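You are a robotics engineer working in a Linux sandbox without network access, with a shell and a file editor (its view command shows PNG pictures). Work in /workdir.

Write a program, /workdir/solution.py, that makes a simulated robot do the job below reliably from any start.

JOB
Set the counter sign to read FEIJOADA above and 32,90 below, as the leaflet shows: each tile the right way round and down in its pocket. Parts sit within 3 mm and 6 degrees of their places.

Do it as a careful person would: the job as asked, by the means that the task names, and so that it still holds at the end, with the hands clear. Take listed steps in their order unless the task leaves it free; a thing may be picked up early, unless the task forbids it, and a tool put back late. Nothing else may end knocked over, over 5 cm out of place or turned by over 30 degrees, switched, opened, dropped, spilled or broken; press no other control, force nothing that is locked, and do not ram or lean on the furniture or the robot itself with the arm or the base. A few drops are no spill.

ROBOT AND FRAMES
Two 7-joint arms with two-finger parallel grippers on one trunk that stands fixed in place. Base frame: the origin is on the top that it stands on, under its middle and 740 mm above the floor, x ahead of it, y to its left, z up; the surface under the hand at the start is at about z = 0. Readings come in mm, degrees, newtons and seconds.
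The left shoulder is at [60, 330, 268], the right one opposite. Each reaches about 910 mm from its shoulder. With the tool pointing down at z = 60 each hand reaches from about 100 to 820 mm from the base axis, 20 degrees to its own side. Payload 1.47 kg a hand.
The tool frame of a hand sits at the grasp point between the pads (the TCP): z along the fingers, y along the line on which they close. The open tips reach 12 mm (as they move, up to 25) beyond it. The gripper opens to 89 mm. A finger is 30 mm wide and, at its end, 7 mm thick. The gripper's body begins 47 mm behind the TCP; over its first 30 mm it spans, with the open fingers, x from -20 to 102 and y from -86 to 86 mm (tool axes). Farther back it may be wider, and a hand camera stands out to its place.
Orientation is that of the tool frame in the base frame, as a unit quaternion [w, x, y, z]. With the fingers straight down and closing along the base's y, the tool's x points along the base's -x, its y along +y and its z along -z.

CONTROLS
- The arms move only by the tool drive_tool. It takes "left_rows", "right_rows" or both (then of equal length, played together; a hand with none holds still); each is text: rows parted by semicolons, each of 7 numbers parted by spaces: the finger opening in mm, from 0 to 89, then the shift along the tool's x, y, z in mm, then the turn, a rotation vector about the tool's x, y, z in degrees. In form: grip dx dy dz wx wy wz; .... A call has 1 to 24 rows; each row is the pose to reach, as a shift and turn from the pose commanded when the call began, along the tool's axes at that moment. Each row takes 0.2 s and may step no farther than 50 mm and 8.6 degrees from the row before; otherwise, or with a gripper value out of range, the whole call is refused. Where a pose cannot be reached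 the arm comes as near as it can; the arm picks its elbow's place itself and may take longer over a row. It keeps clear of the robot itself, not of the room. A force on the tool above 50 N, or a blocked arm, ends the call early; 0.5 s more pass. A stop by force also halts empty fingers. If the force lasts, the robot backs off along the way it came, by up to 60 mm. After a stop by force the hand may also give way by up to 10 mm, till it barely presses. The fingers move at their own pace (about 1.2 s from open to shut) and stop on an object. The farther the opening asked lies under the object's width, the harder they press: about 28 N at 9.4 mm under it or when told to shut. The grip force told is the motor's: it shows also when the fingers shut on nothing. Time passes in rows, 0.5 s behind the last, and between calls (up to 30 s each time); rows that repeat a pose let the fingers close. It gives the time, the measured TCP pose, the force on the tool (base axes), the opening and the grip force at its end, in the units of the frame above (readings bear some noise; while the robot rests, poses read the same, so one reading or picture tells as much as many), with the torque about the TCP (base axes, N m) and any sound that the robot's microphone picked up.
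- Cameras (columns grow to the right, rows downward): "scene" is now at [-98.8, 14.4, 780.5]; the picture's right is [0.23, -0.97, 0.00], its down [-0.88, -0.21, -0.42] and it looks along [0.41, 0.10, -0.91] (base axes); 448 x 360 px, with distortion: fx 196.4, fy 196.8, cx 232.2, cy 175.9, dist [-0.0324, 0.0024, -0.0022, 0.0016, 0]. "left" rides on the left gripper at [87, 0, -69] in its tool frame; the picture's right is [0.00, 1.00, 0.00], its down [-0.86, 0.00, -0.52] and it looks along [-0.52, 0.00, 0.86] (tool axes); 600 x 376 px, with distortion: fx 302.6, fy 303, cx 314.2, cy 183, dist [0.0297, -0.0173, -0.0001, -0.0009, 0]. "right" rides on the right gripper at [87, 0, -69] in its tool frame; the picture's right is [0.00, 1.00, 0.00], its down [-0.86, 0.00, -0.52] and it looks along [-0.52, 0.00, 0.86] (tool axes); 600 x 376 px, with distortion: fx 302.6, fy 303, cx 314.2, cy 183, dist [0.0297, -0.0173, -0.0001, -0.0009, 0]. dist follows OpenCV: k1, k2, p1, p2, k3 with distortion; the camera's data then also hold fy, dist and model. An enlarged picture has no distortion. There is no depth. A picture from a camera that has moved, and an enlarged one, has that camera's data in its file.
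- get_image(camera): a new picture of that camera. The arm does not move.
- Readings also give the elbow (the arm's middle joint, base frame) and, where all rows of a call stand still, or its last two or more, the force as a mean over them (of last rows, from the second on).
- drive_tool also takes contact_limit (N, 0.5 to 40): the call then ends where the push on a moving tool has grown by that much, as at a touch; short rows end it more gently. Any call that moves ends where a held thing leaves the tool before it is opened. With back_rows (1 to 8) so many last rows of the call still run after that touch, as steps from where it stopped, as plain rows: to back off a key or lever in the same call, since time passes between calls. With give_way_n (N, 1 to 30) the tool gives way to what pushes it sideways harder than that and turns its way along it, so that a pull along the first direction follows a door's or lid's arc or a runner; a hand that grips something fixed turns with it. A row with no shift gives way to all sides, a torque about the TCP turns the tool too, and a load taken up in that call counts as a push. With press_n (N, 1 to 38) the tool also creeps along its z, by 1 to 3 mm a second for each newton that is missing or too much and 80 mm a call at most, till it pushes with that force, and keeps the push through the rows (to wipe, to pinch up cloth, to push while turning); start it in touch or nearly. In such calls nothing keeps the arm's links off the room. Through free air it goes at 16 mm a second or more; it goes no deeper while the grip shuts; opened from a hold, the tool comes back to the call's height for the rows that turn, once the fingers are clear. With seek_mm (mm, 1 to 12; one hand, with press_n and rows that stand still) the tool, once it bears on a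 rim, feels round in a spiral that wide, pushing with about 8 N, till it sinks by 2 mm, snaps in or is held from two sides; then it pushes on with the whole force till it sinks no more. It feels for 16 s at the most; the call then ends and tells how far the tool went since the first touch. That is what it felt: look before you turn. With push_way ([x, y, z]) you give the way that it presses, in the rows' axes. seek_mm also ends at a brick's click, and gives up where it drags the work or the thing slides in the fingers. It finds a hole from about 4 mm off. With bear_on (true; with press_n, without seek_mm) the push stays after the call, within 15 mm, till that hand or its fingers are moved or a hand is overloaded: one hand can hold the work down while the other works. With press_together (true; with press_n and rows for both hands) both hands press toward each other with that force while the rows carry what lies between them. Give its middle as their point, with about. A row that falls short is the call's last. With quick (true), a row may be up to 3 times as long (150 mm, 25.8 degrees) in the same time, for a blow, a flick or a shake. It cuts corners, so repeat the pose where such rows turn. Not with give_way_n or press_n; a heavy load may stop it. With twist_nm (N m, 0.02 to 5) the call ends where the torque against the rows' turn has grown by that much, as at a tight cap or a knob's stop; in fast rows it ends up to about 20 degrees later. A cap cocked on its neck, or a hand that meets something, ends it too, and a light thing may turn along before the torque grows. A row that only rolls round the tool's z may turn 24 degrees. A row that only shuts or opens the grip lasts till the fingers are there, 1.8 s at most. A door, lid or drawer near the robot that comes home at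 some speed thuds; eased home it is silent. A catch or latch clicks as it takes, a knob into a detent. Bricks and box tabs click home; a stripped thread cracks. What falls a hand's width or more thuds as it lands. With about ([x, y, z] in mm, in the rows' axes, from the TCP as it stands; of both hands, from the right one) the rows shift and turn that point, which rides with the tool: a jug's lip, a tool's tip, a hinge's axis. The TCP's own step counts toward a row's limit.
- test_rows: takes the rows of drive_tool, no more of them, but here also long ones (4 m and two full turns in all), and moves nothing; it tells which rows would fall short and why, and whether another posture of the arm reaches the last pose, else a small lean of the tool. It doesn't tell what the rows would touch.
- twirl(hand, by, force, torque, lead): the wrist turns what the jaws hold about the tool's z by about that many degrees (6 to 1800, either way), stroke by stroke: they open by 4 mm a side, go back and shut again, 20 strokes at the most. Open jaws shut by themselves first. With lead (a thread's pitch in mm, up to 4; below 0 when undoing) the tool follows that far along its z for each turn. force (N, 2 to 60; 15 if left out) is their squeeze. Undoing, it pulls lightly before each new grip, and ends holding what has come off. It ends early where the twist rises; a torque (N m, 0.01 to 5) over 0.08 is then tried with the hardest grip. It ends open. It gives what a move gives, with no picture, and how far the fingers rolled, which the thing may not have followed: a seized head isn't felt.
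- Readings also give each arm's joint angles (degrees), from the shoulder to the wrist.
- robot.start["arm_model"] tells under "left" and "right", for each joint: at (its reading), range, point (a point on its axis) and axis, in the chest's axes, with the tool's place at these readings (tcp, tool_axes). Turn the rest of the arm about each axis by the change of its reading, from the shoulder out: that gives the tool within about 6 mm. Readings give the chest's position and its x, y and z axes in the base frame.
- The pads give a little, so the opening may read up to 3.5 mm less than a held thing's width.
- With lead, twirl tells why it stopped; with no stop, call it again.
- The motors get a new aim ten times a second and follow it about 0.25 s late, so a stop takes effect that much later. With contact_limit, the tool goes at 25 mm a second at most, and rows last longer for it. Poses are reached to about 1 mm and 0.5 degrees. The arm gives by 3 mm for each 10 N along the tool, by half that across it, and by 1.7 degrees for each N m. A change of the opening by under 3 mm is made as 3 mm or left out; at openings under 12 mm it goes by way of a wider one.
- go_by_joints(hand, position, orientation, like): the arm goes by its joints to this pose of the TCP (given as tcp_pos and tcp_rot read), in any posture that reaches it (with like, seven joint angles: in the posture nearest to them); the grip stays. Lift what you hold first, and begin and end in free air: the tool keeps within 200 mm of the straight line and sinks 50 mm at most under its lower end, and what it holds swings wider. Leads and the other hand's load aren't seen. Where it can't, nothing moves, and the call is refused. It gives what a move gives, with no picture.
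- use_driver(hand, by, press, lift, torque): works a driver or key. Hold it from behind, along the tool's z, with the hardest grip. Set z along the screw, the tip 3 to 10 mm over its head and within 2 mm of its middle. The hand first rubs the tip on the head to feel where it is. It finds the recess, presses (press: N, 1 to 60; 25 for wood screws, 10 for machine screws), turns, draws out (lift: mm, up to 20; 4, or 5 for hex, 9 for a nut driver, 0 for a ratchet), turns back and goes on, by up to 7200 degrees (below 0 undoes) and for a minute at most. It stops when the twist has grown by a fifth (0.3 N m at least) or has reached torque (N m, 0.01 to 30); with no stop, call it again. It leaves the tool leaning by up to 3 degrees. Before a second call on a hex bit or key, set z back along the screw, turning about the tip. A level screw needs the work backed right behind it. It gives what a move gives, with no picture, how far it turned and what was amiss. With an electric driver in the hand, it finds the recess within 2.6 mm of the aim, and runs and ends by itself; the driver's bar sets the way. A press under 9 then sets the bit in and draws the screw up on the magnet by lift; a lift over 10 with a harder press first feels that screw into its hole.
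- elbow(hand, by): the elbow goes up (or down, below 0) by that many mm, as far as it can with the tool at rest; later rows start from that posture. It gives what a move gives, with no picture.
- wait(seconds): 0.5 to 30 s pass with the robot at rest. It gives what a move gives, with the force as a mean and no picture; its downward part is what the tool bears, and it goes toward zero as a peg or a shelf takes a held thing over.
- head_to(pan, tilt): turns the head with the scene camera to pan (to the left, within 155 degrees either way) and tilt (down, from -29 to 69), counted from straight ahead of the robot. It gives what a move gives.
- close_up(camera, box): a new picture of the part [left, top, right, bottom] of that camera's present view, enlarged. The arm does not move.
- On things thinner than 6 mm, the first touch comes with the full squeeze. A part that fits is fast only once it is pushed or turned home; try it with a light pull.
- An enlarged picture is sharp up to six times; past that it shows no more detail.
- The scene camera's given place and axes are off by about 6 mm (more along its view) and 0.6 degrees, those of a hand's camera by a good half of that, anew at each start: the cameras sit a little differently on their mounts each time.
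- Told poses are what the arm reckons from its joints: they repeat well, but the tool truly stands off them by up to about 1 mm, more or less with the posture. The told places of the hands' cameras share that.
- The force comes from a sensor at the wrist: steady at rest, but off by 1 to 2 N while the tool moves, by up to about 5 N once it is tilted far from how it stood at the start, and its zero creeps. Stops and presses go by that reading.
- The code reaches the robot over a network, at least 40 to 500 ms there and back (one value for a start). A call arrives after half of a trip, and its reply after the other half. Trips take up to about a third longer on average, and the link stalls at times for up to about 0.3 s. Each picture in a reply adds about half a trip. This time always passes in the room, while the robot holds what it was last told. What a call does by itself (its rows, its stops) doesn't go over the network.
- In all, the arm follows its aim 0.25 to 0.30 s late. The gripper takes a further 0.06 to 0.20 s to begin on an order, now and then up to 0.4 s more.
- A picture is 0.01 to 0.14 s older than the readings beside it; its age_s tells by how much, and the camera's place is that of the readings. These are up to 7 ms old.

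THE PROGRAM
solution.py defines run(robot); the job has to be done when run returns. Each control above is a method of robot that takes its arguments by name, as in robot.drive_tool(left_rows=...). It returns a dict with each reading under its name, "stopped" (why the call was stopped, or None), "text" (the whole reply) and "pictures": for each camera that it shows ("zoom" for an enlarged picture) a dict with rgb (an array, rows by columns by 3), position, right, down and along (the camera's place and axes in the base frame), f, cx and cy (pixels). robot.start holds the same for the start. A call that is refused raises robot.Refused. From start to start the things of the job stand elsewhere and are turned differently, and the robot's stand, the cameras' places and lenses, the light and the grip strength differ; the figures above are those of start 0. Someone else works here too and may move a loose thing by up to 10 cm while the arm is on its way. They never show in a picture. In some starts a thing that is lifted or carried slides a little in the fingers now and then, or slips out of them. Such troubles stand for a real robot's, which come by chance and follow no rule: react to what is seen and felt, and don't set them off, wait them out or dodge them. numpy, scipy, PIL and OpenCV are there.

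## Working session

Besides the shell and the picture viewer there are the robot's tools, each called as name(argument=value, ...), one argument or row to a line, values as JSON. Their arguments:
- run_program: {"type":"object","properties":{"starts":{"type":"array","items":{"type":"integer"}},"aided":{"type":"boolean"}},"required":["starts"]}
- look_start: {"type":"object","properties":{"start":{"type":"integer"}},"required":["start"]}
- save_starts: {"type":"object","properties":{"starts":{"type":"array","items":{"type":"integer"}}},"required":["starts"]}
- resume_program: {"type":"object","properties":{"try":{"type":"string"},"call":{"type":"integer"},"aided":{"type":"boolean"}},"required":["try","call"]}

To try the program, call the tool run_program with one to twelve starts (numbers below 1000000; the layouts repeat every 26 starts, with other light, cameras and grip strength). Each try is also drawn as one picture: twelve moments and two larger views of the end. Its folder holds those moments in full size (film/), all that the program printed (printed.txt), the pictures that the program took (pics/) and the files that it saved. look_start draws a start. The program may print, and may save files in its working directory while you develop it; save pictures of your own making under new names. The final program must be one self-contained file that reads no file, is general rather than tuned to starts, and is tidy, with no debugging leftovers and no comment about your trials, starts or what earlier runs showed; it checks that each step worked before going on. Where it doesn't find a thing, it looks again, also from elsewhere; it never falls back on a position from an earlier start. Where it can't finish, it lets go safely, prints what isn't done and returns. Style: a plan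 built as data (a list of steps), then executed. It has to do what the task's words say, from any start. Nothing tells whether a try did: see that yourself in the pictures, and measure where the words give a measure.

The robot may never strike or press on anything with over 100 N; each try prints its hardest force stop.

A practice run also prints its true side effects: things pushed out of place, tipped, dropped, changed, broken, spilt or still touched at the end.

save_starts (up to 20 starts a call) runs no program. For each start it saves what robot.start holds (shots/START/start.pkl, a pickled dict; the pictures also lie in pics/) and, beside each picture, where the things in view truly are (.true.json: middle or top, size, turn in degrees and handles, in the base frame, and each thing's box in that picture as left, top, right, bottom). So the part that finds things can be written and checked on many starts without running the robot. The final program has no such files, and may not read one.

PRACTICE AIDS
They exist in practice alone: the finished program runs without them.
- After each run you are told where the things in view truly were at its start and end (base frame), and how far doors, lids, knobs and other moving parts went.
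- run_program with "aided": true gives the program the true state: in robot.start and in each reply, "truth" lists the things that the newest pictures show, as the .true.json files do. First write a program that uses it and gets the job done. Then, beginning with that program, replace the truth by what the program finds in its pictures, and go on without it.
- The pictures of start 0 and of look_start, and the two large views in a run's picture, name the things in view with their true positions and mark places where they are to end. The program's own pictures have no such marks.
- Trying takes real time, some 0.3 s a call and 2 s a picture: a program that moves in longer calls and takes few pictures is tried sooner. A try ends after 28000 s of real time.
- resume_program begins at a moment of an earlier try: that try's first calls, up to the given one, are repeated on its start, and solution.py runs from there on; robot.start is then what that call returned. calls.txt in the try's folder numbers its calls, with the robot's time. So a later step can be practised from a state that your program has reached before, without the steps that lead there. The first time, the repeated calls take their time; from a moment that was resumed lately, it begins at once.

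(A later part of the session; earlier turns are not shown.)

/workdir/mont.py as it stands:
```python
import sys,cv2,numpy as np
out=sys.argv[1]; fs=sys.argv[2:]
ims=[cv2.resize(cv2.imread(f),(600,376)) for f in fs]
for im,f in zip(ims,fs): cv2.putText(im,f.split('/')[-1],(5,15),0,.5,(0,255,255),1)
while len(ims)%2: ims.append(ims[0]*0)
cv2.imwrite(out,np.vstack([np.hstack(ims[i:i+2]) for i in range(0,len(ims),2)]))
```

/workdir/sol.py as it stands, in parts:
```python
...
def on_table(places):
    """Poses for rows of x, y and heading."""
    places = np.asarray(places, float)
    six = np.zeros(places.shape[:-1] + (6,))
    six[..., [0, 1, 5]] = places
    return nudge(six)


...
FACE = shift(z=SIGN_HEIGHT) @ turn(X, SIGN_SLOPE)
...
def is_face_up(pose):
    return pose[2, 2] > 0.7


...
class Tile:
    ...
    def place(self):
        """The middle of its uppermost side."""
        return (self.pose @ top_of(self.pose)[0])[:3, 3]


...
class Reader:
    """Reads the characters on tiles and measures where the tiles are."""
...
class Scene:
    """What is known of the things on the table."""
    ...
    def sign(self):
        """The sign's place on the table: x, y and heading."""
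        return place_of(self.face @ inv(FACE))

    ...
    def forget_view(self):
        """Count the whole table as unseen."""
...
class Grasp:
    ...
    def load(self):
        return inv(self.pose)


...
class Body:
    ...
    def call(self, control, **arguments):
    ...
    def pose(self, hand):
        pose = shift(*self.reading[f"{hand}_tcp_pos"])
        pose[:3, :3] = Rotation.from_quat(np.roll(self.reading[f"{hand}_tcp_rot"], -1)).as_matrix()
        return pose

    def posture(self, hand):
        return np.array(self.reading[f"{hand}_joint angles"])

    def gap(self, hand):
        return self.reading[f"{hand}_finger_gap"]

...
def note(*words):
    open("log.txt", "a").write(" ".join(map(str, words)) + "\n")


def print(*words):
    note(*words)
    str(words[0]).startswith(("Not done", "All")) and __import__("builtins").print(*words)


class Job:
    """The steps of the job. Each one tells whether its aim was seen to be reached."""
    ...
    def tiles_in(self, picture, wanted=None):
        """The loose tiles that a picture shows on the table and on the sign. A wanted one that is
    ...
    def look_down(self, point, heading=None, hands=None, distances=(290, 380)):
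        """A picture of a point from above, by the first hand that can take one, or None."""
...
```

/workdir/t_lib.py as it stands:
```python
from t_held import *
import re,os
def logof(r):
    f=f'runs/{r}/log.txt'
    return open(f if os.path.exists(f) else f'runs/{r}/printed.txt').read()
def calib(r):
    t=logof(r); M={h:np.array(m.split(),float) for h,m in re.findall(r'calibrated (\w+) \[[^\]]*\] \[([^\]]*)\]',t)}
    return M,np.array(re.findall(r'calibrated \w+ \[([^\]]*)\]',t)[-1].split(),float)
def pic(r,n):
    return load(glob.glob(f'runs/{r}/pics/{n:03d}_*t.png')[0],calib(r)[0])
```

```bash
cd /workdir && cat src/p0_head* src/p3_body*
```

```text
"""Set the counter sign to read FEIJOADA above and 32,90 below.

The cameras find the sign and read the tiles. Each tile is then gripped by two opposite edges,
measured in the hand, felt into its pocket and looked at again. A tile that cannot go straight to
its pocket is first drawn into the open or laid down on a free part of the table; one that has
fallen is searched for and, where it has tumbled, turned face up again by quarter turns.
Lengths are in mm and angles in degrees; a pose is a 4 x 4 matrix.
"""
import heapq
import itertools
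from dataclasses import dataclass, field, replace

import cv2
import numpy as np
from scipy.ndimage import grey_closing
from scipy.optimize import least_squares
from scipy.spatial.transform import Rotation

# ------------------------------------------------------------------------------ the things

TEXT = "FEIJOADA3290"
TILE = np.array([32.0, 42.0, 18.0])
POCKET = np.array([32.8, 42.8, 6.0])
POCKETS = [(40.0 * i - 140.0, 22.0) for i in range(8)] + [(u, -50.0) for u in (-40, 0, 56, 96)]
SIGN_HALF, SIGN_HEIGHT, SIGN_SLOPE = (180.0, 93.0), 48.4, 15.0
SHEET_WIDTH, SHEET_LENGTH, SHEET_SLOPE, LEAFLET_DEPTH = 420.0, 304.0, 60.0, 193.0
EITHER_WAY_UP = "IO0"

# Outlines of the characters about the middle of a tile, in twentieths of a millimetre.
GLYPHS = {
@GLYPHS@
}

# ------------------------------------------------------------------------------ the robot's shape

SIDES = {"left": 1, "right": -1}
CAMERA = nudge([87.0, 0, -69.0, 0, 0, 0]) @ turn(Y, -31.2) @ turn(Z, 90)


def tip_reach(opening):
    """How far the finger tips stand beyond the tool's origin."""
    return np.sqrt(55.0 ** 2 - (opening / 2 - 8.9) ** 2) - 29.7


def tile_balls(pose):
    return np.c_[apply(pose, grid([-8, 8], [-13, 13], [-9])), np.full(4, 11.0)]


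def hand_balls(opening, load=None):
    """Balls (x, y, z, radius) that fill the hand and the tile that it holds at the pose `load`."""
    tip, pad = tip_reach(opening), opening / 2
    finger = [(x, pad + 3.5, tip - back, 3.5) for x in (-13, -6, 0, 6, 13) for back in (3, 10)]
    finger += [(x, pad + 7, tip - back, 7) for x in (-9, 0, 9) for back in (19, 30, 41)]
    finger += [(0, pad + 20, tip - 58, 14), (0, pad + 35, tip - 80, 16),
               (0, 34, -68, 24), (0, 18, -100, 40), (0, 18, -135, 40)]
    balls = np.vstack([finger, np.array(finger) * [1, -1, 1, 1],
                       [(0, 0, -68, 24), (93, 0, -86, 30), (62, 0, -108, 20), (-44, 0, -105, 24),
                        (0, 0, -175, 42), (0, 0, -215, 42), (0, 0, -255, 44)]])
    return balls if load is None else np.vstack([balls, tile_balls(load)])


def carried(poses, balls):
    """Balls moved by each of a stack of poses."""
    return np.dstack([apply(poses, balls[:, :3]), np.tile(balls[:, 3], (len(poses), 1))])


def line_of_balls(first, last, radius, count):
    return np.c_[np.linspace(first, last, count), np.zeros(count) + radius]


def trunk_balls():
    """The parts of the robot that never move: the head's post and the feet of the arms."""
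    parts = [line_of_balls((0, 0, 10), (0, 0, 85), 36, 4),
             line_of_balls((0, 0, 100), (58, 0, 100), 20, 4),
             line_of_balls((0, 0, 100), (-100, 0, 780), 32, 22)]
    for y in (330, -330):
        parts += [line_of_balls((60, y, 105), (60, y, 270), np.linspace(57, 48, 8), 8)]
        parts += [line_of_balls((x, y, 10), (x, y, 82), 57, 4) for x in (30, 53, 76)]
    return np.vstack(parts)


TRUNK = trunk_balls()


def shaded(eye, points, balls, margin=20):
    """Whether any of the balls lies on or near the line of sight to each point."""
    rays, middles = points - eye, balls[:, :3] - eye
    parts = np.clip(middles @ rays.T / (rays * rays).sum(1), 0, 1)
    gaps = norm(parts[..., None] * rays - middles[:, None], axis=2) - balls[:, 3:]
    return (gaps < margin * parts).any(0)


def room_between(balls, others):
    """The least room between each set of balls and another set."""
    a, b = balls[..., :3], others[..., :3]
    squares = ((a * a).sum(-1)[..., None] + (b * b).sum(-1)[..., None, :]
               - 2 * a @ np.swapaxes(b, -1, -2))
    return (np.sqrt(np.abs(squares)) - balls[..., 3:] - others[..., None, :, 3]).min((-1, -2))


class Arm:
    """The joints and links of one arm. A posture is a row of seven angles."""

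    def __init__(self, start, hand):
        model, chest = start["arm_model"][hand], np.eye(4)
        chest[:3, :3], chest[:3, 3] = np.array(start["chest axes"]).T, start["chest position"]
        self.side, self.at = SIDES[hand], np.array(model["at"])
        ends = np.array(model["range"]).T
        self.low = np.maximum(ends[0] + 2, [-155, -100, -70, 10, -105, -10, -167])
        self.high = np.minimum(ends[1] - 2, [155, 100, 70, 179, 105, 160, 167])
        self.points = apply(chest, np.array(model["point"]))
        self.axes = np.array(model["axis"]) @ chest[:3, :3].T
        self.axes /= norm(self.axes, axis=1, keepdims=True)
        self.rest = np.eye(4)
        self.rest[:3, :3] = Rotation.from_matrix(np.array(model["tool_axes"]).T).as_matrix()
        self.rest[:3, 3] = model["tcp"]
        self.rest = chest @ self.rest
        _, shoulder, upper, elbow, wrist, _, _ = self.points
        inward, up = -self.side * self.axes[1], (upper - shoulder) / norm(upper - shoulder)
        forearm = wrist + 190 * self.axes[4] * np.sign(self.axes[4] @ (elbow - wrist))
        self.upper_arm = np.vstack([
            line_of_balls(shoulder + 65 * inward, shoulder + 55 * inward + 100 * up, 54, 3),
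            line_of_balls(shoulder + 30 * inward + 140 * up, upper, 48, 5)])
        self.forearm = np.vstack([
            line_of_balls(elbow - 28 * self.axes[3], elbow + 28 * self.axes[3], 58, 2),
            line_of_balls((elbow + forearm) / 2, forearm, 52, 3),
            line_of_balls(forearm, wrist, 46, 5)[1:],
            line_of_balls(wrist - 30 * self.axes[5], wrist + 30 * self.axes[5], 46, 2)])

    def links(self, postures):
        """How each link has moved from the model's posture: seven stacks of poses."""
        turns = self.axes[:, None] * np.radians(postures - self.at).T[..., None]
        links = np.tile(np.eye(4), turns.shape[:2] + (1, 1))
        links[..., :3, :3] = Rotation.from_rotvec(turns.reshape(-1, 3)).as_matrix().reshape(
            7, -1, 3, 3)
        links[..., :3, 3] = self.points[:, None] - np.einsum(
            "jnab,jb->jna", links[..., :3, :3], self.points)
        for joint in range(1, 7):
            links[joint] = links[joint - 1] @ links[joint]
        return links

    def tool(self, posture):
        return self.links(posture[None])[6, 0] @ self.rest

    def balls(self, postures, hand):
        """The balls of the upper arm, the forearm and the hand in each posture."""
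        links = self.links(postures)
        return (carried(links[1], self.upper_arm), carried(links[3], self.forearm),
                carried(links[6] @ self.rest, hand))

    def seeds(self, pose):
        """Postures to start from, with the elbow up and leaning to either side."""
        x, y, _ = apply(pose, np.array([0, 0, -247.0])) - self.points[0]
        bearing = -self.side * np.degrees(np.arctan2(y, x))
        roll = bearing + self.side * np.degrees(np.arctan2(pose[1, 0], pose[0, 0]))
        return np.array([[bearing + swing, pitch, -swing, 130, 0, 60, roll] for swing, pitch in (
            (0, 0), (25, -30), (-25, -30), (55, -30), (-55, -30), (45, 30), (-45, 30))])

    def solve(self, pose, seeds):
        """The postures near the seeds that put the tool at a pose, and which of them do."""
        postures = np.array(seeds, float)
        for _ in range(30):
            links = self.links(postures)
            tools = links[6] @ self.rest
            twist = Rotation.from_matrix(pose[:3, :3] @ tools[:, :3, :3].swapaxes(1, 2))
            errors = np.c_[pose[:3, 3] - tools[:, :3, 3], 200 * twist.as_rotvec()]
            if abs(errors).max() < 0.3:
                break
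            axes = np.einsum("jnab,jb->nja", links[..., :3, :3], self.axes)
            points = (np.einsum("jnab,jb->nja", links[..., :3, :3], self.points)
                      + links[..., :3, 3].swapaxes(0, 1))
            rates = np.dstack([np.cross(axes, tools[:, None, :3, 3] - points), 200 * axes])
            steps = np.degrees(rates @ np.linalg.solve(
                rates.swapaxes(1, 2) @ rates + 100 * np.eye(6), errors[..., None]))[..., 0]
            postures += steps * 25 / np.maximum(abs(steps).max(1, keepdims=True), 25)
            postures[:, :6] = np.clip(postures[:, :6], self.low[:6], self.high[:6])
        postures[:, 6] = (postures[:, 6] + 180) % 360 - 180
        return postures, (abs(errors).max(1) < 1) & (abs(postures[:, 6]) < self.high[6])

    def strain(self, postures):
        """Grows as the arm twists, and as its joints near their ends."""
        slack = np.minimum(postures - self.low, self.high - postures)
        return (abs(postures[:, 2]) + 0.5 * abs(postures[:, 4])
                + 3 * np.maximum(12 - slack, 0).sum(1))


# ------------------------------------------------------------------------------ what is in the way


@dataclass
class Block:
    """A box, perhaps cut by a sloping face, with a margin to keep from it."""
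    pose: np.ndarray
    half: tuple
    margin: float
    face: np.ndarray = None

    def distance(self, points):
        beyond = abs(apply(inv(self.pose), points)) - self.half
        distance = norm(np.maximum(beyond, 0), axis=-1) + np.minimum(beyond.max(-1), 0)
        if self.face is not None:
            distance = np.maximum(distance, (points - self.face[:3, 3]) @ self.face[:3, 2])
        return distance - self.margin


class Scene:
    """What is known of the things on the table."""

    def __init__(self):
        self.face = None            # the pose of the sign's face
        self.leaflet = None         # the pose of the leaflet's foot
        self.wall = 850.0           # how far ahead the wall begins
        self.tiles = []             # the loose tiles
        self.seated = set()         # the pockets that are filled
        self.unseen = None          # points of the table that no picture has shown well
        self.slack = 0.0            # by how much the margins are cut, for a tile in a tight spot

    @property
    def sign(self):
        """The sign's place on the table: x, y and heading."""
        return place_of(self.face @ inv(FACE))

    def tiles_with(self, glyph):
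        return [tile for tile in self.tiles if tile.glyph == glyph]

    @property
    def seats(self):
        """Where the face of the tile in each pocket lies."""
        return np.array([(self.face @ seat(k))[:3, 3] for k in range(len(POCKETS))])

    def is_vacant(self, point):
        """Whether a point is away from the tiles that are set."""
        return (norm(self.seats[list(self.seated)] - point, axis=1) > 15).all()

    def remove(self, tile):
        self.tiles = [other for other in self.tiles if other is not tile]

    def fill(self, pocket):
        self.seated.add(pocket)
        self.tiles = [tile for tile in self.tiles if self.is_vacant(tile.place)]

    def on_view(self, eye, points):
        """Whether each point is over the open table, and a camera has a free view of it."""
        x, y, _ = points.T
        return ((-90 < x) & (x < self.wall) & (abs(y - self.face[1, 3]) < 720)
                & (self.fixtures()[1].distance(points) > -4) & ~self.hides(eye, points)
                & ~shaded(eye, points, TRUNK, 0))

    def fixtures(self):
        if self.face is None:
            return [Block(shift(600, 0, 140), (250, 900, 140), 0)]
        sign = self.face @ inv(FACE)
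        return [Block(sign @ shift(z=36), (SIGN_HALF[0] + 4, SIGN_HALF[1] + 4, 38), 0, self.face),
                Block(self.leaflet @ shift(z=132), (SHEET_WIDTH / 2, LEAFLET_DEPTH / 2, 134), 12,
                      self.leaflet @ SHEET)]

    def blocks(self, but=None):
        """All that a hand must keep clear of, but for one tile."""
        middle = shift(z=-TILE[2] / 2)
        loose = self.fixtures() + [Block(tile.pose @ middle, TILE / 2, 1.5)
                                   for tile in self.tiles if tile is not but]
        return ([Block(shift(z=-100), (2000, 2000, 100), 0),
                 Block(shift(self.wall + 100), (100, 2000, 2000), 35)]
                + [replace(block, margin=block.margin - self.slack) for block in loose]
                + [Block(self.face @ seat(k) @ middle, TILE / 2, 0.5) for k in self.seated])

    def clearance(self, balls, but=None):
        """The least room that each set of balls has."""
        return np.min([(block.distance(balls[..., :3]) - balls[..., 3]).min(-1)
                       for block in self.blocks(but)], 0)

    def hides(self, eye, points):
        """Whether the sign or the leaflet stands between a camera and each point."""
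        rays = np.linspace(points, eye, 40)
        return np.any([(block.distance(rays) + block.margin).min(0) < -3
                       for block in self.fixtures()], 0)

    def forget_view(self):
        """Count the whole table as unseen."""
        xs, ys = np.arange(-60, self.wall - 20, 30), self.face[1, 3] + span(660, 30)
        points = grid(xs, ys, [TILE[2]])
        sign, leaflet = (block.distance(points) + block.margin for block in self.fixtures())
        points[sign < 0, 2] = 80
        self.unseen = points[(leaflet > 10) & (room_between(np.c_[points, 0 * sign][:, None],
                                                            TRUNK) > 10)]
```

```bash
cd /workdir && ls runs/030_start53/ && ls runs/030_start53/pics | grep png | tr '\n' ' ' | cut -c1-1800; echo; awk '{printf "%s:%s:%s ", $1,$2,substr($4,1,4)}' runs/030_start53/calls.txt | tail -c 1800; ls runs/030_start53/film
```

```text
calls.txt
film
film.png
pics
printed.txt
solution.py
000_left.png 000_right.png 000_scene.png 013_scene.png 019_right.png 023_right.png 028_right.png 039_left.png 045_left.png 048_left.png 053_left.png 059_left.png 064_left.png 068_left.png 076_left.png 112_left.png 121_left.png 131_left.png 138_left.png 147_left.png 155_left.png 160_left.png 170_left.png 178_left.png 183_left.png 192_left.png 200_left.png 205_left.png 214_left.png 226_left.png 231_left.png 240_left.png 254_left.png 259_left.png 267_left.png 275_left.png 292_left.png 299_left.png 308_left.png 320_left.png 329_right.png 337_right.png 353_right.png 358_right.png 366_right.png 376_right.png 383_left.png 394_left.png 401_left.png 404_left.png 410_left.png 413_left.png 416_left.png 419_left.png 425_left.png 435_left.png 442_left.png 446_left.png 451_left.png 454_left.png 458_left.png 461_left.png 

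290:585.1:driv 291:586.2:driv 292:588.3:driv 293:589.4:driv 294:591.6:driv 295:592.8:driv 296:594.9:driv 297:596.0:driv 298:598.0:driv 299:599.0:driv 300:601.1:driv 301:602.6:driv 302:604.4:driv 303:605.8:wait 304:606.1:get_ 305:608.8:go_b 306:609.1:test 307:610.7:driv 308:612.0:wait 309:612.3:get_ 310:615.3:driv 311:617.3:driv 312:618.9:driv 313:620.8:driv 314:623.0:go_b 315:623.3:test 316:624.7:wait 317:625.1:get_ 318:628.9:driv 319:630.0:driv 320:632.1:driv 321:633.1:driv 322:635.2:driv 323:636.7:driv 324:638.5:driv 325:640.0:wait 326:640.4:get_ 327:643.8:go_b 328:647.7:go_b 329:651.3:go_b 330:651.7:test 331:653.0:driv 332:654.4:wait 333:654.7:get_ 334:657.9:driv 335:660.0:driv 336:661.4:driv 337:663.3:driv 338:666.3:go_b 339:669.0:go_b 340:670.5:go_b 341:670.9:test 342:672.2:wait 343:672.6:get_ 344:676.4:driv 345:677.4:driv 346:680.0:driv 347:681.5:driv 348:683.4:driv 349:684.7:wait 350:685.1:get_ 351:688.9:go_b 352:690.3:wait 353:690.6:get_ 354:694.3:go_b 355:697.4:go_b 356:700.4:go_b 357:701.8:wait 358:702.2:get_ 359:704.4:go_b 360:705.7:wait 361:706.1:get_ 362:707.8:go_b 363:709.1:wait 364:709.5:get_ 365:711.6:go_b 366:712.9:wait 367:713.2:get_ 368:716.4:go_b 369:719.1:go_b 370:719.5:test 371:720.7:driv 372:722.0:wait 373:722.4:get_ 374:725.4:driv 375:727.6:driv 376:729.2:driv 377:731.1:driv 378:733.3:go_b 379:736.7:go_b 380:737.1:test 381:738.4:wait 382:738.7:get_ 383:742.5:driv 384:743.5:driv 385:745.6:driv 386:747.4:driv 387:749.2:driv 388:750.6:wait 389:750.9:get_ 390:754.8:go_b 391:758.4:go_b 392:759.8:wait 393:760.1:get_ 394:763.8:go_b 395:766.9:go_b 396:769.9:go_b 397:771.3:wait 398:771.6:get_ 399:773.8:go_b 400:775.2:wait 401:775.6:get_ 402:777.3:go_b 403:778.6:wait 404:779.0:get_ 405:781.8:go_b 406:783.1:wait 407:783.5:get_ 408:787.0:go_b 409:791.7:go_b 00_0s.png
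01_33s.png
02_58s.png
03_100s.png
04_149s.png
05_190s.png
06_267s.png
07_332s.png
08_458s.png
09_630s.png
10_700s.png
11_792s.png
```

```bash
cd /workdir && python3 mont.py view/m.png runs/030_start53/film/0{4,5,6,7}_*.png runs/030_start53/pics/{068,076,112,121,131}_left.png && awk '{printf "%s:%s:%s ", $1,$2,substr($4,1,4)}' runs/030_start53/calls.txt | cut -c760-2000; python3 - <<'E'
import json
for n in "053 059 064 068 076 112 121 131".split():
    d=json.load(open(f"/workdir/runs/030_start53/pics/{n}_left.json")); print(n, d.get("position"), d.get("along"))
E
```

```text
9:143.3:go_b 60:146.4:go_b 61:148.8:go_b 62:151.3:go_b 63:157.5:go_b 64:163.2:go_b 65:167.0:go_b 66:170.8:go_b 67:174.7:go_b 68:178.4:go_b 69:181.1:go_b 70:183.7:go_b 71:186.4:go_b 72:189.6:go_b 73:198.8:go_b 74:201.4:go_b 75:204.0:go_b 76:208.4:go_b 77:214.5:go_b 78:217.1:go_b 79:217.4:test 80:219.1:driv 81:220.4:wait 82:220.7:get_ 83:224.1:driv 84:226.2:driv 85:227.8:driv 86:229.6:driv 87:232.2:go_b 88:232.5:test 89:233.8:wait 90:234.2:get_ 91:238.2:driv 92:239.3:driv 93:241.3:driv 94:242.4:driv 95:244.4:driv 96:245.9:driv 97:247.9:driv 98:249.2:wait 99:249.6:get_ 100:252.7:go_b 101:255.4:go_b 102:255.7:test 103:257.1:driv 104:258.5:wait 105:258.8:get_ 106:261.9:driv 107:264.0:driv 108:265.4:driv 109:267.3:driv 110:271.2:go_b 111:271.5:test 112:272.8:wait 113:273.2:get_ 114:277.1:driv 115:278.2:driv 116:280.2:driv 117:281.5:driv 118:283.4:driv 119:284.7:wait 120:285.1:get_ 121:287.8:go_b 122:288.2:test 123:289.6:driv 124:291.0:wait 125:291.3:get_ 126:294.5:driv 127:296.6:driv 128:298.2:driv 129:300.1:driv 130:303.7:go_b 131:307.2:go_b 132:307.6:test 133:309.0:wait 134:309.3:get_ 135:313.1:driv 136:314.2:driv 137:316.6:driv 138:318.4:driv 139:320.2:driv 140:321.6:wait 141:321.9:get_ 142:325.5:go_b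 143:325.8:test 144:327.
053 [129.3, 470.1, 304.7] [0.0709, 0.1526, -0.9857]
059 [166.8, -36.9, 304.6] [-0.0524, -0.1649, -0.9849]
064 [460.7, 519.2, 270.0] [0.4853, -0.1239, -0.8655]
068 [342.8, 623.5, 304.2] [0.1666, 0.0384, -0.9852]
076 [47.0, 298.7, 348.0] [-0.2016, -0.4566, -0.8666]
112 [277.6, -123.7, 176.3] [-0.1287, 0.5015, -0.8555]
121 [284.6, 262.1, 218.6] [0.2197, 0.5178, -0.8268]
131 [283.2, 263.7, 219.3] [0.219, 0.5107, -0.8314]
```

View /workdir/view/m.png

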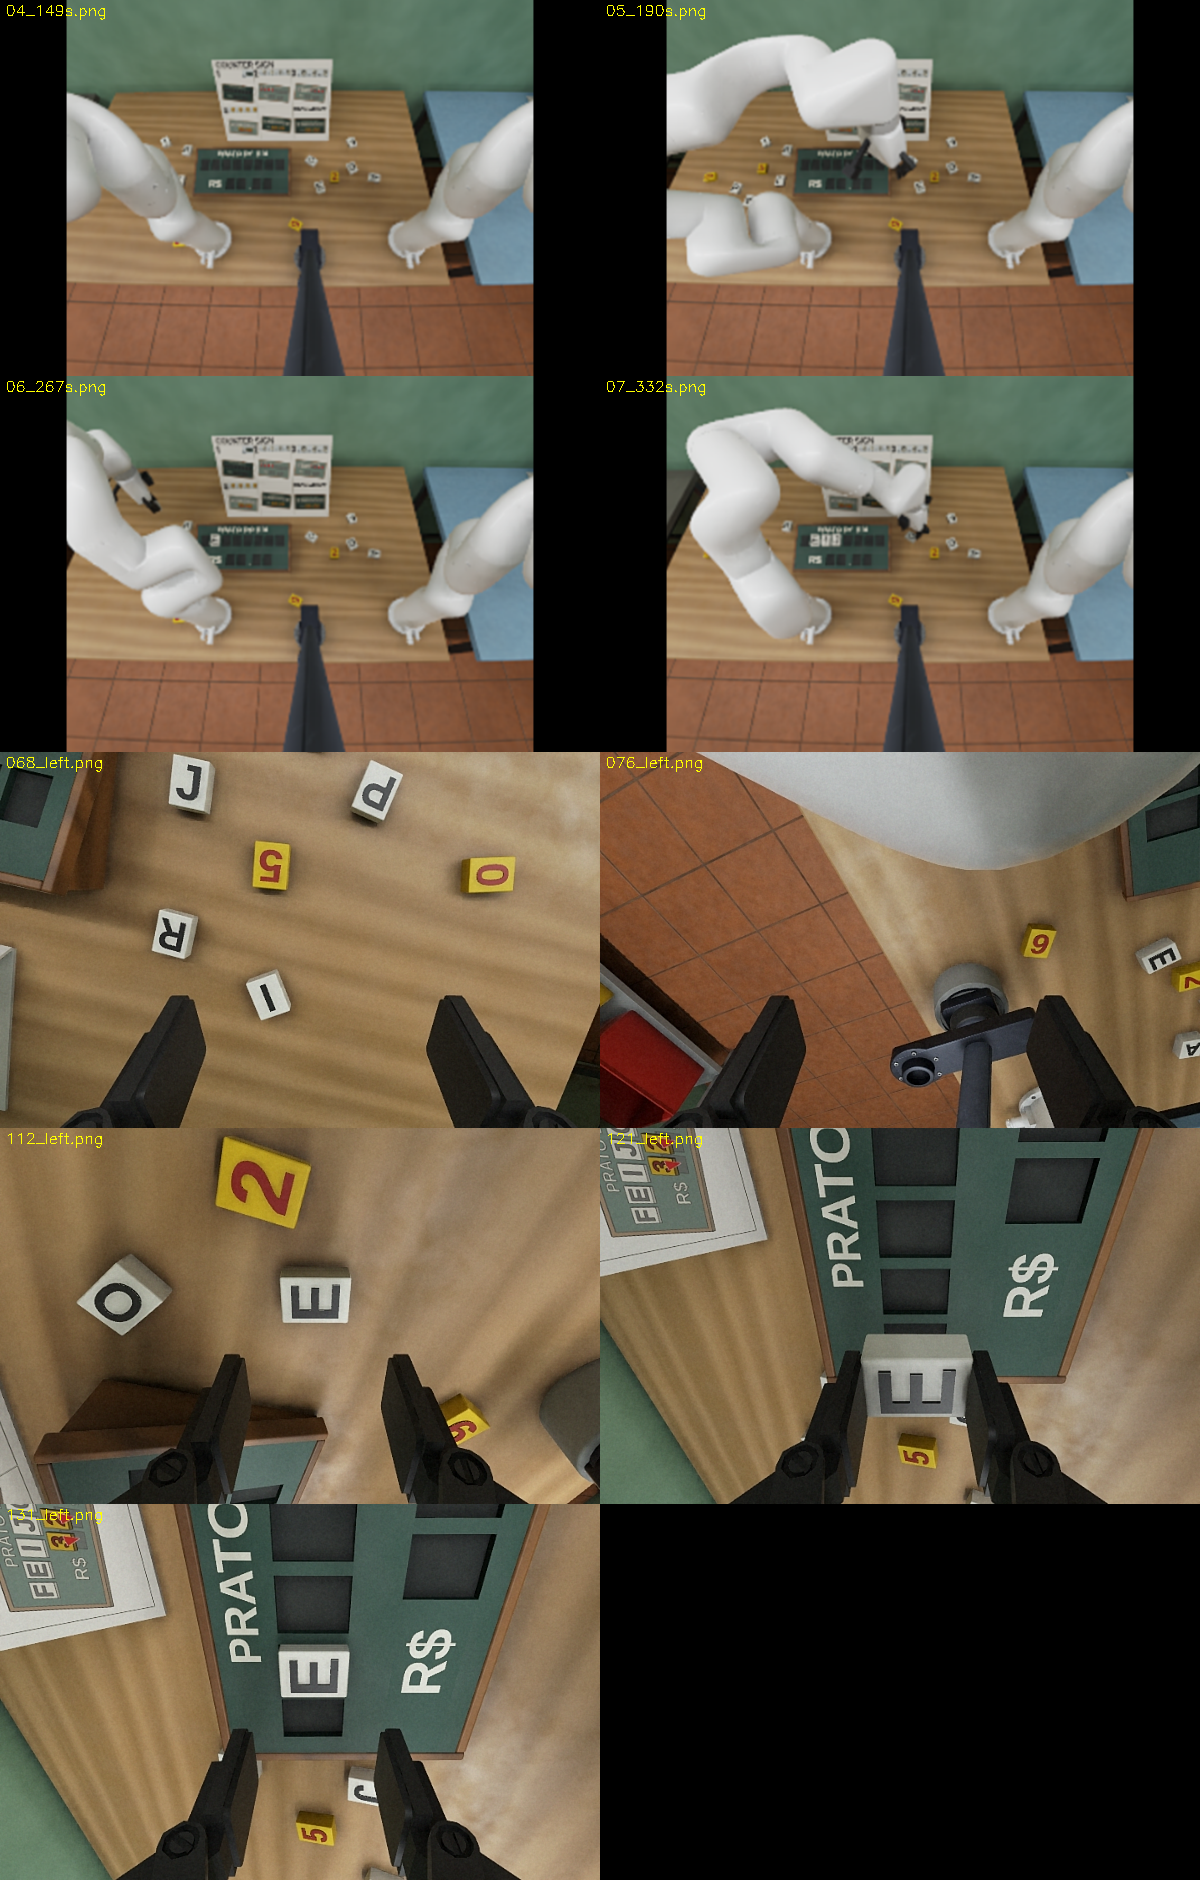

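```bash
cd /workdir && cat build.py && cat src/p5_hands* && cat dev5.py | head -40
```

```text
import glob,sys,ast,re
s=''.join(open(f).read() for f in sorted(glob.glob('/workdir/src/p*.py')))
s=s.replace('@GLYPHS@\n',open('/workdir/src/glyph_block.txt').read())
open('/workdir/sol.py','w').write(s)
def strip(s):
    lines=s.split('\n'); drop=set()
    def is_note(n): return isinstance(n,ast.Expr) and any(isinstance(c,ast.Call) and getattr(c.func,'id','')=='note' for c in ast.walk(n))
    for n in ast.walk(ast.parse(s)):
        if isinstance(n,ast.FunctionDef) and n.name in('note','print'): drop|=set(range(n.lineno-1,n.end_lineno+2))
        elif is_note(n) or isinstance(n,ast.If) and all(map(is_note,n.body)) and not n.orelse or isinstance(n,ast.Assign) and getattr(n.targets[0],'id','')=='new':
            drop|=set(range(n.lineno-1,n.end_lineno))
    s='\n'.join(l for i,l in enumerate(lines) if i not in drop)
    s=s.replace('''                except Setback as why:
                    refused''','''                except Setback:
                    refused''')
    return s.rstrip()+'\n'
if len(sys.argv)>1:
    for f in sys.argv[1:]:
        if f=='final': s=strip(s)
        elif f!='logged': s+='\n\n'+open(f).read()
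    open('/workdir/solution.py','w').write(s)
# ------------------------------------------------------------------------------ moving


class Setback(Exception):
    """A step did not go as planned."""


class Impasse(Exception):
    """A step can't be done as things stand."""


class Body:
    """The robot's controls and its latest readings."""

    def __init__(self, robot):
        self.robot, self.reading = robot, dict(robot.start)
        self.orders = {hand: 89.0 for hand in SIDES}        # the openings last asked for
        self.aims = {hand: self.pose(hand) for hand in SIDES}       # the poses last asked for
        self.lenses = {hand: apply(inv(self.pose(hand)),
                                   np.array(robot.start["pictures"][hand]["position"]))
                       for hand in SIDES}
        self.mounts = {camera: np.zeros(6) for camera in (*SIDES, "scene")}

    def call(self, control, **arguments):
        try:
            reply = getattr(self.robot, control)(**arguments)
        except self.robot.Refused as why:
            raise Setback(f"{control} was refused: {why}") from why
        self.reading.update(reply)
        if reply.get("stopped") and "as was asked" not in reply["stopped"]: note("   STOPPED", control, self.reading["clock"], reply["stopped"][:150])
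        if control == "get_image": note("   pic", self.reading["clock"], arguments["camera"])
        return reply

    def pose(self, hand):
        pose = shift(*self.reading[f"{hand}_tcp_pos"])
        pose[:3, :3] = Rotation.from_quat(np.roll(self.reading[f"{hand}_tcp_rot"], -1)).as_matrix()
        return pose

    def posture(self, hand):
        return np.array(self.reading[f"{hand}_joint angles"])

    def gap(self, hand):
        return self.reading[f"{hand}_finger_gap"]

    def picture(self, camera):
        """A picture taken at rest; a hand's camera is placed by that hand's reading."""
        self.call("wait", seconds=0.5)
        data = dict(self.call("get_image", camera=camera)["pictures"][camera])
        if camera in SIDES:
            data["position"] = apply(self.pose(camera), self.lenses[camera])
        return Picture(data, camera, self.mounts[camera])

    def rows(self, hand, sixes):
        return {f"{hand}_rows": "; ".join(
            " ".join(f"{value:.2f}" for value in (self.orders[hand], *six)) for six in sixes)}

    def rows_through(self, hand, poses, stride):
        sixes = [np.zeros(6)]
        for pose in poses:
            six = as_six(inv(self.aims[hand]) @ pose)
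            step = six - sixes[-1]
            count = int(max(norm(step[:3]) / stride, norm(step[3:]) / 6)) + 1
            sixes += list(np.linspace(sixes[-1], six, count + 1)[1:])
        return self.rows(hand, sixes[1:])

    def can_drive(self, hand, poses):
        reply = self.call("test_rows", **self.rows_through(hand, poses, 20))
        return "short by" not in reply["text"]

    def moved(self, hand, aim, reply):
        """Note where a hand was sent; tells why its move was stopped, or None."""
        arrived = not reply["stopped"] and np.less(apart(aim, self.pose(hand)), (2, 1.5)).all()
        self.aims[hand] = aim if arrived else self.pose(hand)
        return reply["stopped"]

    def drive(self, hand, poses, stride=20, **options):
        """Go straight through the poses."""
        rows = self.rows_through(hand, poses, stride)
        return self.moved(hand, poses[-1], self.call("drive_tool", **rows, **options))

    def swing(self, hand, posture, pose):
        """Go by the joints to a posture."""
        turned = np.roll(Rotation.from_matrix(pose[:3, :3]).as_quat(), 1)
        return self.moved(hand, pose, self.call(
            "go_by_joints", hand=hand, position=pose[:3, 3].tolist(), orientation=turned.tolist(),
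            like=posture.tolist()))

    def grip(self, hand, opening):
        if opening != self.orders[hand]:
            self.orders[hand] = opening
            self.call("drive_tool", **self.rows(hand, np.zeros((1, 6))))


# practice: let each tile fall once on its way to the sign
import time as _t
_rng = np.random.default_rng(int(_t.time()))
_hover, _find = Job.hover, Job.find
DROPS = {}
NAMES = dict(zip("3290", ("figure three", "figure two", "figure nine", "figure zero")))
def truth_of(job, glyph):
    name = NAMES.get(glyph, "letter " + glyph.lower())
    return [(t["centre"], t["yaw"], t["tilt"], t["size"]) for t in job.body.reading.get("truth", []) if t["name"].startswith(name + " ")]
def hover(self, reach):
    k = self.held and (self.held[0].glyph, sum(TEXT[j] == self.held[0].glyph for j in self.scene.seated))
    if self.held and reach.target[2, 3] > 30 and DROPS.get(k, 0) < PER_TILE:
        DROPS[k] = DROPS.get(k, 0) + 1
        hand, body = self.busy, self.body; arm = self.arms[hand]
        way = self.planner.way(hand, body.posture(hand), reach.posture, self.balls(hand), PARKED)
        if way:
            at = _rng.uniform(0.15, 1.2) * len(way); i = min(int(at), len(way) - 1); f = min(at - i, 1)
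            for a, b in way[:i]: body.swing(hand, b, arm.tool(b))
            a, b = way[i]; q = a + f * (b - a); back = a + max(f - 0.25, 0) * (b - a)
            body.swing(hand, back, arm.tool(back)); self.check_hold()
            goal = arm.tool(q); six = as_six(inv(body.aims[hand]) @ goal)
            n = max(int(max(norm(six[:3]) / 48, norm(six[3:]) / 8.2)) + 1, 3)
            rows = "; ".join(" ".join(f"{v:.2f}" for v in (body.orders[hand] if j < max(n - 4, 0) else 70, *(six * (j + 1) / n))) for j in range(n))
            body.orders[hand] = 70
            body.moved(hand, goal, body.call("drive_tool", **{hand + "_rows": rows}))
            body.grip(hand, 25)
            note("   DROP", k[0], goal[:3, 3].round(), "speed", round(norm(six[:3]) / n * 5), "tilt", round(np.degrees(np.arccos((goal @ self.held[1].load)[2, 2]))))
            self.check_hold()
    _hover(self, reach)
Job.hover = hover
_take_in = Job.take_in
def take_in(self, picture, wanted=None):
    found = _take_in(self, picture, wanted)
    if self.hint is not None and getattr(self, "want", None):
        note("   TRUE", self.want, truth_of(self, self.want))
        self.views += 1
        if self.views > 16 and not self.scene.tiles_with(self.want):
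            self.hint = None
            raise Impasse("LOST")
    return found
```

```bash
cd /workdir && cat > dev6.py <<'E'
def run(robot):
    import pickle
    job = None
    start = dict(robot.start)
    if "arm_model" not in start or "left" not in start.get("pictures", {}) or "right" not in start["pictures"]:
        old = pickle.load(open("/workdir/shots/53/start.pkl", "rb"))
        for k in ("arm_model",): start.setdefault(k, old[k])
        lens = old
        class R:
            Refused = robot.Refused
            def __getattr__(s, n): return getattr(robot, n)
        r = R(); r.__dict__["start"] = old
        job = Job(r); job.body.call("wait", seconds=0.5)
    else:
        job = Job(robot)
    body = job.body
    note("post", body.posture("left"), body.posture("right"), body.pose("left")[:3].round(2).tolist(), body.gap("left"))
    job.scene.face = on_table([306, 250, -90]) @ FACE; job.scene.leaflet = on_table([566, 132, -90]); job.scene.wall = 780
    job.scene.forget_view()
    for p in ([300, -145, 18], [457, -174, 18]):
        pic = job.look_down(np.array(p, float))
        note("look", bool(pic), job.busy, body.posture("left"), body.posture("right"))
E
python3 build.py dev6.py
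```

```text
(no output)
```

resume_program(
  try="030_start53",
  call=57,
)

```text
start 53: the program ran to its end; ended at 153 s after 10 calls; force stops 0; side effects: none; picture: runs/032_start53/film.png
truly, at the start (base frame, mm): letter f tile middle [457.0, -174.0, 9.0], turned 110.0 degrees; letter e tile middle [255.0, -38.0, 9.0], turned -76.0 degrees; letter i tile middle [463.0, 603.0, 9.0], turned -57.0 degrees; letter j tile middle [282.0, 496.0, 9.0], turned 92.0 degrees; letter o tile middle [369.0, -8.0, 9.0], turned -37.0 degrees; letter a tile middle [200.0, 592.0, 9.0], turned 82.0 degrees; letter d tile middle [338.0, -165.0, 9.0], turned -69.0 degrees; letter a tile middle [294.0, -246.0, 9.0], turned 171.0 degrees; figure two tile middle [297.0, -94.0, 9.0], turned -92.0 degrees; figure nine tile middle [113.0, 49.0, 9.0], turned -29.0 degrees; figure zero tile middle [298.0, 783.0, 9.0], turned 15.0 degrees; letter r tile middle [420.0, 500.0, 9.0], turned -93.0 degrees; sign leaflet middle [566.0, 132.0, 133.0], turned -90.0 degrees; counter sign middle [306.0, 250.0, 36.0], turned -90.0 degrees; figure five tile middle [335.0, 580.0, 9.0], turned -83.0 degrees
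truly, at the end (base frame, mm): letter f tile middle [457.0, -174.0, 9.0], turned 110.0 degrees; letter e tile middle [255.0, -38.0, 9.0], turned -76.0 degrees; letter i tile middle [463.0, 603.0, 9.0], turned -57.0 degrees; letter j tile middle [282.0, 496.0, 9.0], turned 92.0 degrees; letter o tile middle [369.0, -8.0, 9.0], turned -37.0 degrees; letter a tile middle [200.0, 592.0, 9.0], turned 82.0 degrees; letter d tile middle [338.0, -165.0, 9.0], turned -69.0 degrees; letter a tile middle [294.0, -246.0, 9.0], turned 171.0 degrees; figure two tile middle [297.0, -94.0, 9.0], turned -92.0 degrees; figure nine tile middle [113.0, 49.0, 9.0], turned -29.0 degrees; figure zero tile middle [298.0, 783.0, 9.0], turned 15.0 degrees; sign leaflet middle [566.0, 132.0, 133.0], turned -90.0 degrees
```

```bash
cd /workdir && cat runs/032_start53/log.txt | cut -c1-330; cat runs/032_start53/calls.txt | tail -12
```

```text
post [ 140.8  -79.4  -11.   155.8  -10.7  104.4 -157.5] [-117.7  -10.    -6.4  104.9   -1.2   85.1    1.1] [[0.4, 0.91, 0.01, 11.9], [0.91, -0.4, 0.02, 221.0], [0.02, 0.0, -1.0, 276.2]] 88.8
   pic 148.3 left
look True left [ 69.   30.7  -1.9  76.9  -8.2  91.5 155.1] [-117.7  -10.    -6.4  104.9   -1.2   85.1    1.1]
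   pic 152.4 left
look True left [ 60.2  59.8  -4.   29.2 -14.2 103.5 124.4] [-117.7  -10.    -6.4  104.9   -1.2   85.1    1.1]
56 132.4 s wait
57 132.7 s get_image
58 134.3 s wait
59 137.6 s go_by_joints
60 140.7 s go_by_joints
61 143.9 s go_by_joints
62 147.0 s go_by_joints
63 148.3 s wait
64 148.7 s get_image
65 151.0 s go_by_joints
66 152.4 s wait
67 152.7 s get_image
```

```bash
cd /workdir && cat src/p2_vision* | sed -n '/^class Reader/,$p'; cat t_tum3.py | head -30
```

```text
class Reader:
    """Reads the characters on tiles and measures where the tiles are."""

    RAISED = 1.1        # how far the characters stand out of the face
    SHAPE = (17, 21)
    POINTS = grid(np.linspace(-14, 14, SHAPE[0]), np.linspace(-19, 19, SHAPE[1]), [-RAISED / 2])
    BORDER = edges_of([CORNERS[::-1] * TILE[:2]], 2.5)

    def __init__(self):
        self.edges, self.patterns = {}, {}
        for name, text in GLYPHS.items():
            rings = [np.array([pair.split(",") for pair in ring.split()], float) / 20
                     for ring in text.split("|")]
            ink = np.zeros((420, 320), np.float32)
            cv2.fillPoly(ink, [np.int32(np.round(ring * 10 + (160, 210))) for ring in rings], 1.0)
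            ink = cv2.GaussianBlur(ink, (0, 0), 10)
            self.patterns[name] = -sample(ink, self.POINTS[None, :, :2] * 10 + (160, 210))[0]
            areas = [cv2.contourArea(np.float32(ring), True) for ring in rings]
            rings = [ring if (area > 0) == (abs(area) == max(np.abs(areas))) else ring[::-1]
                     for ring, area in zip(rings, areas)]
            self.edges[name] = edges_of(rings, 2.0)

    def without_shadows(self, faces):
        """The brightness of each point of some faces, against the ground around it."""
        faces = faces.reshape(-1, *self.SHAPE)
        return (faces / (grey_closing(faces, (1, 6, 6)) + 5)).reshape(len(faces), -1)

    def scores(self, picture, glyphs, poses):
        """The likeness of each pose (a row) to each character (a column), all of one colour."""
        patterns = np.array([self.patterns[glyph] for glyph in glyphs]).T
        return likeness(picture, picture.showing(glyphs[0]), poses, self.POINTS, patterns,
                        self.without_shadows)

    def outline(self, picture, glyph, pose):
        """The edges of a raised character as the camera sees it: the near ones at their foot."""
        points, normals = self.edges[glyph]
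        near = ((apply(inv(pose), picture.pose[:3, 3]) - points) * normals).sum(1) > 0
        return points - np.outer(near, self.RAISED * Z), normals

    def fit(self, picture, glyph, pose, spread):
        return settle(picture, picture.showing(glyph), pose, self.outline(picture, glyph, pose),
                      spread, (2.5, 1.5, 1.0))

    def score(self, picture, glyph, pose):
        """How well this character shows at this pose: up to 1."""
        if not picture.shows(apply(pose, self.POINTS), 0).all():
            return 0.0
        met = share_met(picture, picture.showing(glyph), pose, self.outline(picture, glyph, pose))
        return (self.scores(picture, glyph, pose[None])[0, 0] + met) / 2

    def has_colour(self, picture, tile):
        """Whether a figure stands on yellow, or a letter on white."""
        ground = self.POINTS[self.patterns[tile.glyph] > -0.07]
        red, green, blue = sample(picture.rgb, picture.project(tile.pose, ground[None]))[0].T
        yellow, painted = np.median(blue) < 0.76 * np.median(green), green > 1.2 * red + 5
        return yellow == tile.glyph.isdigit() and painted.mean() < 0.12

    def is_stripe(self, picture, tile):
        """Whether what was read as an I is just a dark stripe, with no tile's outline round it."""
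        return tile.glyph == "I" and share_met(picture, picture.blue, tile.pose, self.BORDER,
                                               0.6) < 0.32

    @staticmethod
    def spots(picture, plane, half):
        """Points on a plane where dark strokes lie on a white or yellow ground."""
        points = square(half, 1.5)
        view = np.nan_to_num(sample(picture.rgb, picture.project(plane, points)))
        disc = cv2.getStructuringElement(cv2.MORPH_ELLIPSE, (9, 9))
        red, green, blue = cv2.morphologyEx(view, cv2.MORPH_CLOSE, disc).transpose(2, 0, 1)
        white, spots = (blue > 0.66 * red) & (green < 1.2 * red), []
        for glare in (0, 0.12):
            yellow = (blue < (0.45 + glare) * green) & (green > 0.6 * red)
            ink = (view[..., 1] < (0.6 + glare) * green) & (green > 45) & (white | yellow)
            density = cv2.GaussianBlur(np.float32(ink), (0, 0), 5.5)
            peaks = (density > 0.11) & (density == cv2.dilate(density, np.ones((15, 15))))
            spots += [spot for spot in points[peaks] if all(norm(spot - old) > 4 for old in spots)]
        return apply(plane, np.array(spots, float).reshape(-1, 3))

    def read(self, picture, around, spread):
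        """The tile that lies near a pose, turned any way, or None."""
        if picture.sharpness(around[:3, 3]) < 0.45 or not picture.shows(around[None, :3, 3], 0):
            return None
        poses = around @ on_table(grid(span(6, 2.0), span(6, 2.0), np.arange(0, 360, 12.0)))
        colours = sample(picture.rgb, picture.project(around, self.POINTS[None] / 2))[0]
        _, green, blue = np.nan_to_num(colours).mean(0)
        glyphs = [glyph for glyph in GLYPHS if glyph.isdigit() == (blue < 0.82 * green)]
        scores = self.scores(picture, glyphs, poses)
        best, best_score = None, 0.8
        for column in np.argsort(-scores.max(0))[:3]:
            if scores[:, column].max() > max(0.55, scores.max() - 0.15):
                glyph = glyphs[column]
                pose = self.fit(picture, glyph, poses[scores[:, column].argmax()], spread)
                tile = Tile(glyph, pose, picture.sharpness(pose[:3, 3]))
                score = self.score(picture, glyph, pose)
                if (score > best_score and self.has_colour(picture, tile)
                        and not self.is_stripe(picture, tile)):
                    best, best_score = tile, score
        return best

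    def lookalikes(self, picture, glyph, plane, half):
        """Points on a plane where there is something like this character."""
        poses = matches(picture, picture.showing(glyph), plane, half,
                        self.patterns[glyph].reshape(self.SHAPE), range(0, 360, 12))
        return np.array([pose[:3, 3] for pose in poses]).reshape(-1, 3)

    def silhouette(self, picture, pose):
        """The rounded edges of a whole tile as the camera sees it."""
        points, normals = self.BORDER
        near = ((apply(inv(pose), picture.pose[:3, 3]) - points) * normals).sum(1) < 0
        depths = np.where(near, TILE[2], self.RAISED)
        return points + 0.6 * normals - np.outer(depths, Z), normals

    def propped(self, picture, glyph, spot):
        """The tile with this character that leans on something near a spot, or None. A character
        looks the same at two tilts; the tile's silhouette tells them apart."""
        image, guesses, best, best_score = picture.against_table(glyph), [], None, 0.45
        for tilt, heading in grid((25, 45, 60), range(0, 360, 45)):
            poses = (shift(*spot) @ turn(Z, heading) @ turn(X, tilt)
                     @ on_table(grid(span(5, 2.5), span(5, 2.5), range(0, 360, 15))))
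            scores = self.scores(picture, glyph, poses)
            guesses.append((scores.max(), poses[scores.argmax()]))
        for score, pose in sorted(guesses, key=lambda guess: -guess[0])[:6]:
            if score > 0.6 and picture.sharpness(spot) > 0.6:
                for reaches in ((4, 2.5), (2.5, 1.5, 1.0)):
                    edges = np.hstack([self.outline(picture, glyph, pose),
                                       self.silhouette(picture, pose)])
                    pose = settle(picture, image, pose, edges, (9, 9, 12, 20, 20, 20), reaches)
                tile = Tile(glyph, pose, picture.sharpness(pose[:3, 3]))
                score = share_met(picture, image, pose, self.silhouette(picture, pose), 0.5)
                if (score > best_score and -10 < pose[2, 3] - spot[2] < 25
                        and self.score(picture, glyph, pose) > 0.8
                        and self.has_colour(picture, tile)):
                    best, best_score = tile, score
        return best

    def tumbled(self, picture, glyph, ground, half, is_open):
        """A tile of this character's colour that lies face down or stands on edge on some ground,
        or None. Its face is taken to be turned away from the camera unless it shows."""
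        image, best, best_score = picture.against_table(glyph), None, 0.7
        for rest in (turn(X, 180), turn(Y, 90), turn(X, 90)):
            top, size = top_of(rest)
            us, vs = (span(side / 2 + 5.5, TEMPLATE_STEP) for side in size[:2])
            inside = np.minimum(size[0] / 2 - abs(us)[:, None], size[1] / 2 - abs(vs))
            edges = edges_of([CORNERS[::-1] * size[:2]], 2.5)
            for pose in matches(picture, image, ground @ shift(z=size[2]), half,
                                np.clip(inside / 1.5, -1, 1), range(0, 180, 12)):
                if picture.sharpness(pose[:3, 3]) > 0.6 and is_open(pose[:3, 3]):
                    pose = settle(picture, image, pose, edges, (4, 4, 0, 0, 0, 8), (3, 1.5))
                    side = np.nan_to_num(sample(image, picture.project(
                        pose, grid(us, vs, [0]).reshape(len(us), -1, 3))))
                    plain = np.percentile((side / (grey_closing(side, 7) + 1))[inside > 3], 4)
                    score = share_met(picture, image, pose, edges, 0.5)
                    if plain > 0.85 and np.median(side[inside > 3]) > 90 and score > best_score:
                        best, best_score = pose @ inv(top), score
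        if best is None:
            return None
        near, far = sorted((best, about_face(best)), key=lambda pose: -picture.facing(pose))
        return Tile(glyph, near if self.shows_face(picture, glyph, near) else far,
                    picture.sharpness(best[:3, 3]))

    def shows_face(self, picture, glyph, pose):
        """Whether any character of this one's colour shows near a pose, either way up."""
        poses = pose @ on_table(grid(span(6, 1.5), span(6, 1.5), (0, 180)))
        glyphs = [other for other in GLYPHS if other.isdigit() == glyph.isdigit()]
        return picture.facing(pose) > 0.1 and self.scores(picture, glyphs, poses).max() > 0.65


from t_tum import *
import pickle,time
cv2.setNumThreads(1)
L=pickle.load(open('layouts.pkl','rb')); ALL={}
class J(Job):
    def __init__(s): s.reader=Reader()
job=J(); D=dataset(sys.argv[1:])
for r,f,g,T in D:
    for c,yaw,tilt,s in T:
        if tilt>60: ALL.setdefault(r,[]).append(c[:2]+[2*c[2]])
t0=time.time(); ok=0; seen={}
for r,f,g,T in D:
    M,sign=calib(r); p=load(f,M); sc=job.scene=Scene(); sc.face=on_table(sign)@FACE; sc.leaflet=on_table(L[int(r.split("start")[1])%26]['leaflet']); sc.wall=sign[0]+460
    tum=[np.array(c) for c,yaw,tilt,s in T if tilt>60]
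    k=(r,g,str([(c/8).round() for c in tum])); seen[k]=seen.get(k,0)+1
    if not tum or seen[k]>7: continue
    B=[t for t in job.tiles_in(p,g) if not is_face_up(t.pose)]
    for b in B:
        d=norm(np.array(ALL[r])-b.place,axis=1).min()
        if d>6: print(r,f[-14:-4],g,b.place.round(),'FALSE',tum)
        else: ok+=1
    for c in tum:
        px=p.project(np.eye(4),c[None])[0]
        if not B and (px>30).all() and px[0]<570 and px[1]<346 and p.sharpness(c)>.7 and p.pose[2,2]<-.75: print('miss',f,c,px.round(),round(p.sharpness(c),1))
print(ok,time.time()-t0)
```

```bash
cd /workdir && export OMP_NUM_THREADS=1 OPENBLAS_NUM_THREADS=1 && grep -n "def load" -A10 t_lib.py | head -30; cat > t_53.py <<'E'
from t_tum import *
class J(Job):
    def __init__(s): s.reader=Reader()
job=J(); M,sign=calib('runs/031_start53') if True else None
sc=job.scene=Scene(); sc.face=on_table(sign)@FACE; sc.leaflet=on_table([566,132,-90]); sc.wall=sign[0]+460
import glob
for f in sorted(glob.glob('runs/030_start53/pics/*.png'))[4:16]:
    p=load(f,M); print(f[-14:], [(t.glyph,t.place.round().tolist(),t.pose[2,2].round(1),round(t.sharpness,2)) for t in job.tiles_in(p,'F') if t.glyph=='F' or not is_face_up(t.pose)])
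E
grep -n "def calib" -A8 t_*.py | head -14; python3 t_53.py
```

```text
t_lib.py:6:def calib(r):
t_lib.py-7-    t=logof(r); M={h:np.array(m.split(),float) for h,m in re.findall(r'calibrated (\w+) \[[^\]]*\] \[([^\]]*)\]',t)}
t_lib.py-8-    return M,np.array(re.findall(r'calibrated \w+ \[([^\]]*)\]',t)[-1].split(),float)
t_lib.py-9-def pic(r,n):
t_lib.py-10-    return load(glob.glob(f'runs/{r}/pics/{n:03d}_*t.png')[0],calib(r)[0])Traceback (most recent call last):
  File "/workdir/t_53.py", line 4, in <module>
    job=J(); M,sign=calib('runs/031_start53') if True else None
                    ~~~~~^^^^^^^^^^^^^^^^^^^^
  File "/workdir/t_lib.py", line 7, in calib
    t=logof(r); M={h:np.array(m.split(),float) for h,m in re.findall(r'calibrated (\w+) \[[^\]]*\] \[([^\]]*)\]',t)}
  File "/workdir/t_lib.py", line 5, in logof
    return open(f if os.path.exists(f) else f'runs/{r}/printed.txt').read()
           ~~~~^^^^^^^^^^^^^^^^^^^^^^^^^^^^^^^^^^^^^^^^^^^^^^^^^^^^^
FileNotFoundError: [Errno 2] No such file or directory: 'runs/runs/031_start53/printed.txt'
```

```bash
cd /workdir && export OMP_NUM_THREADS=1 OPENBLAS_NUM_THREADS=1 && sed -i "s#calib('runs/031_start53')#calib('031_start53')#" t_53.py && python3 t_53.py
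```

```text
/019_right.png []
/023_right.png []
/028_right.png []
s/039_left.png []
s/045_left.png []
s/048_left.png []
s/053_left.png []
s/059_left.png []
s/064_left.png []
s/068_left.png []
s/076_left.png []
s/112_left.png []
```

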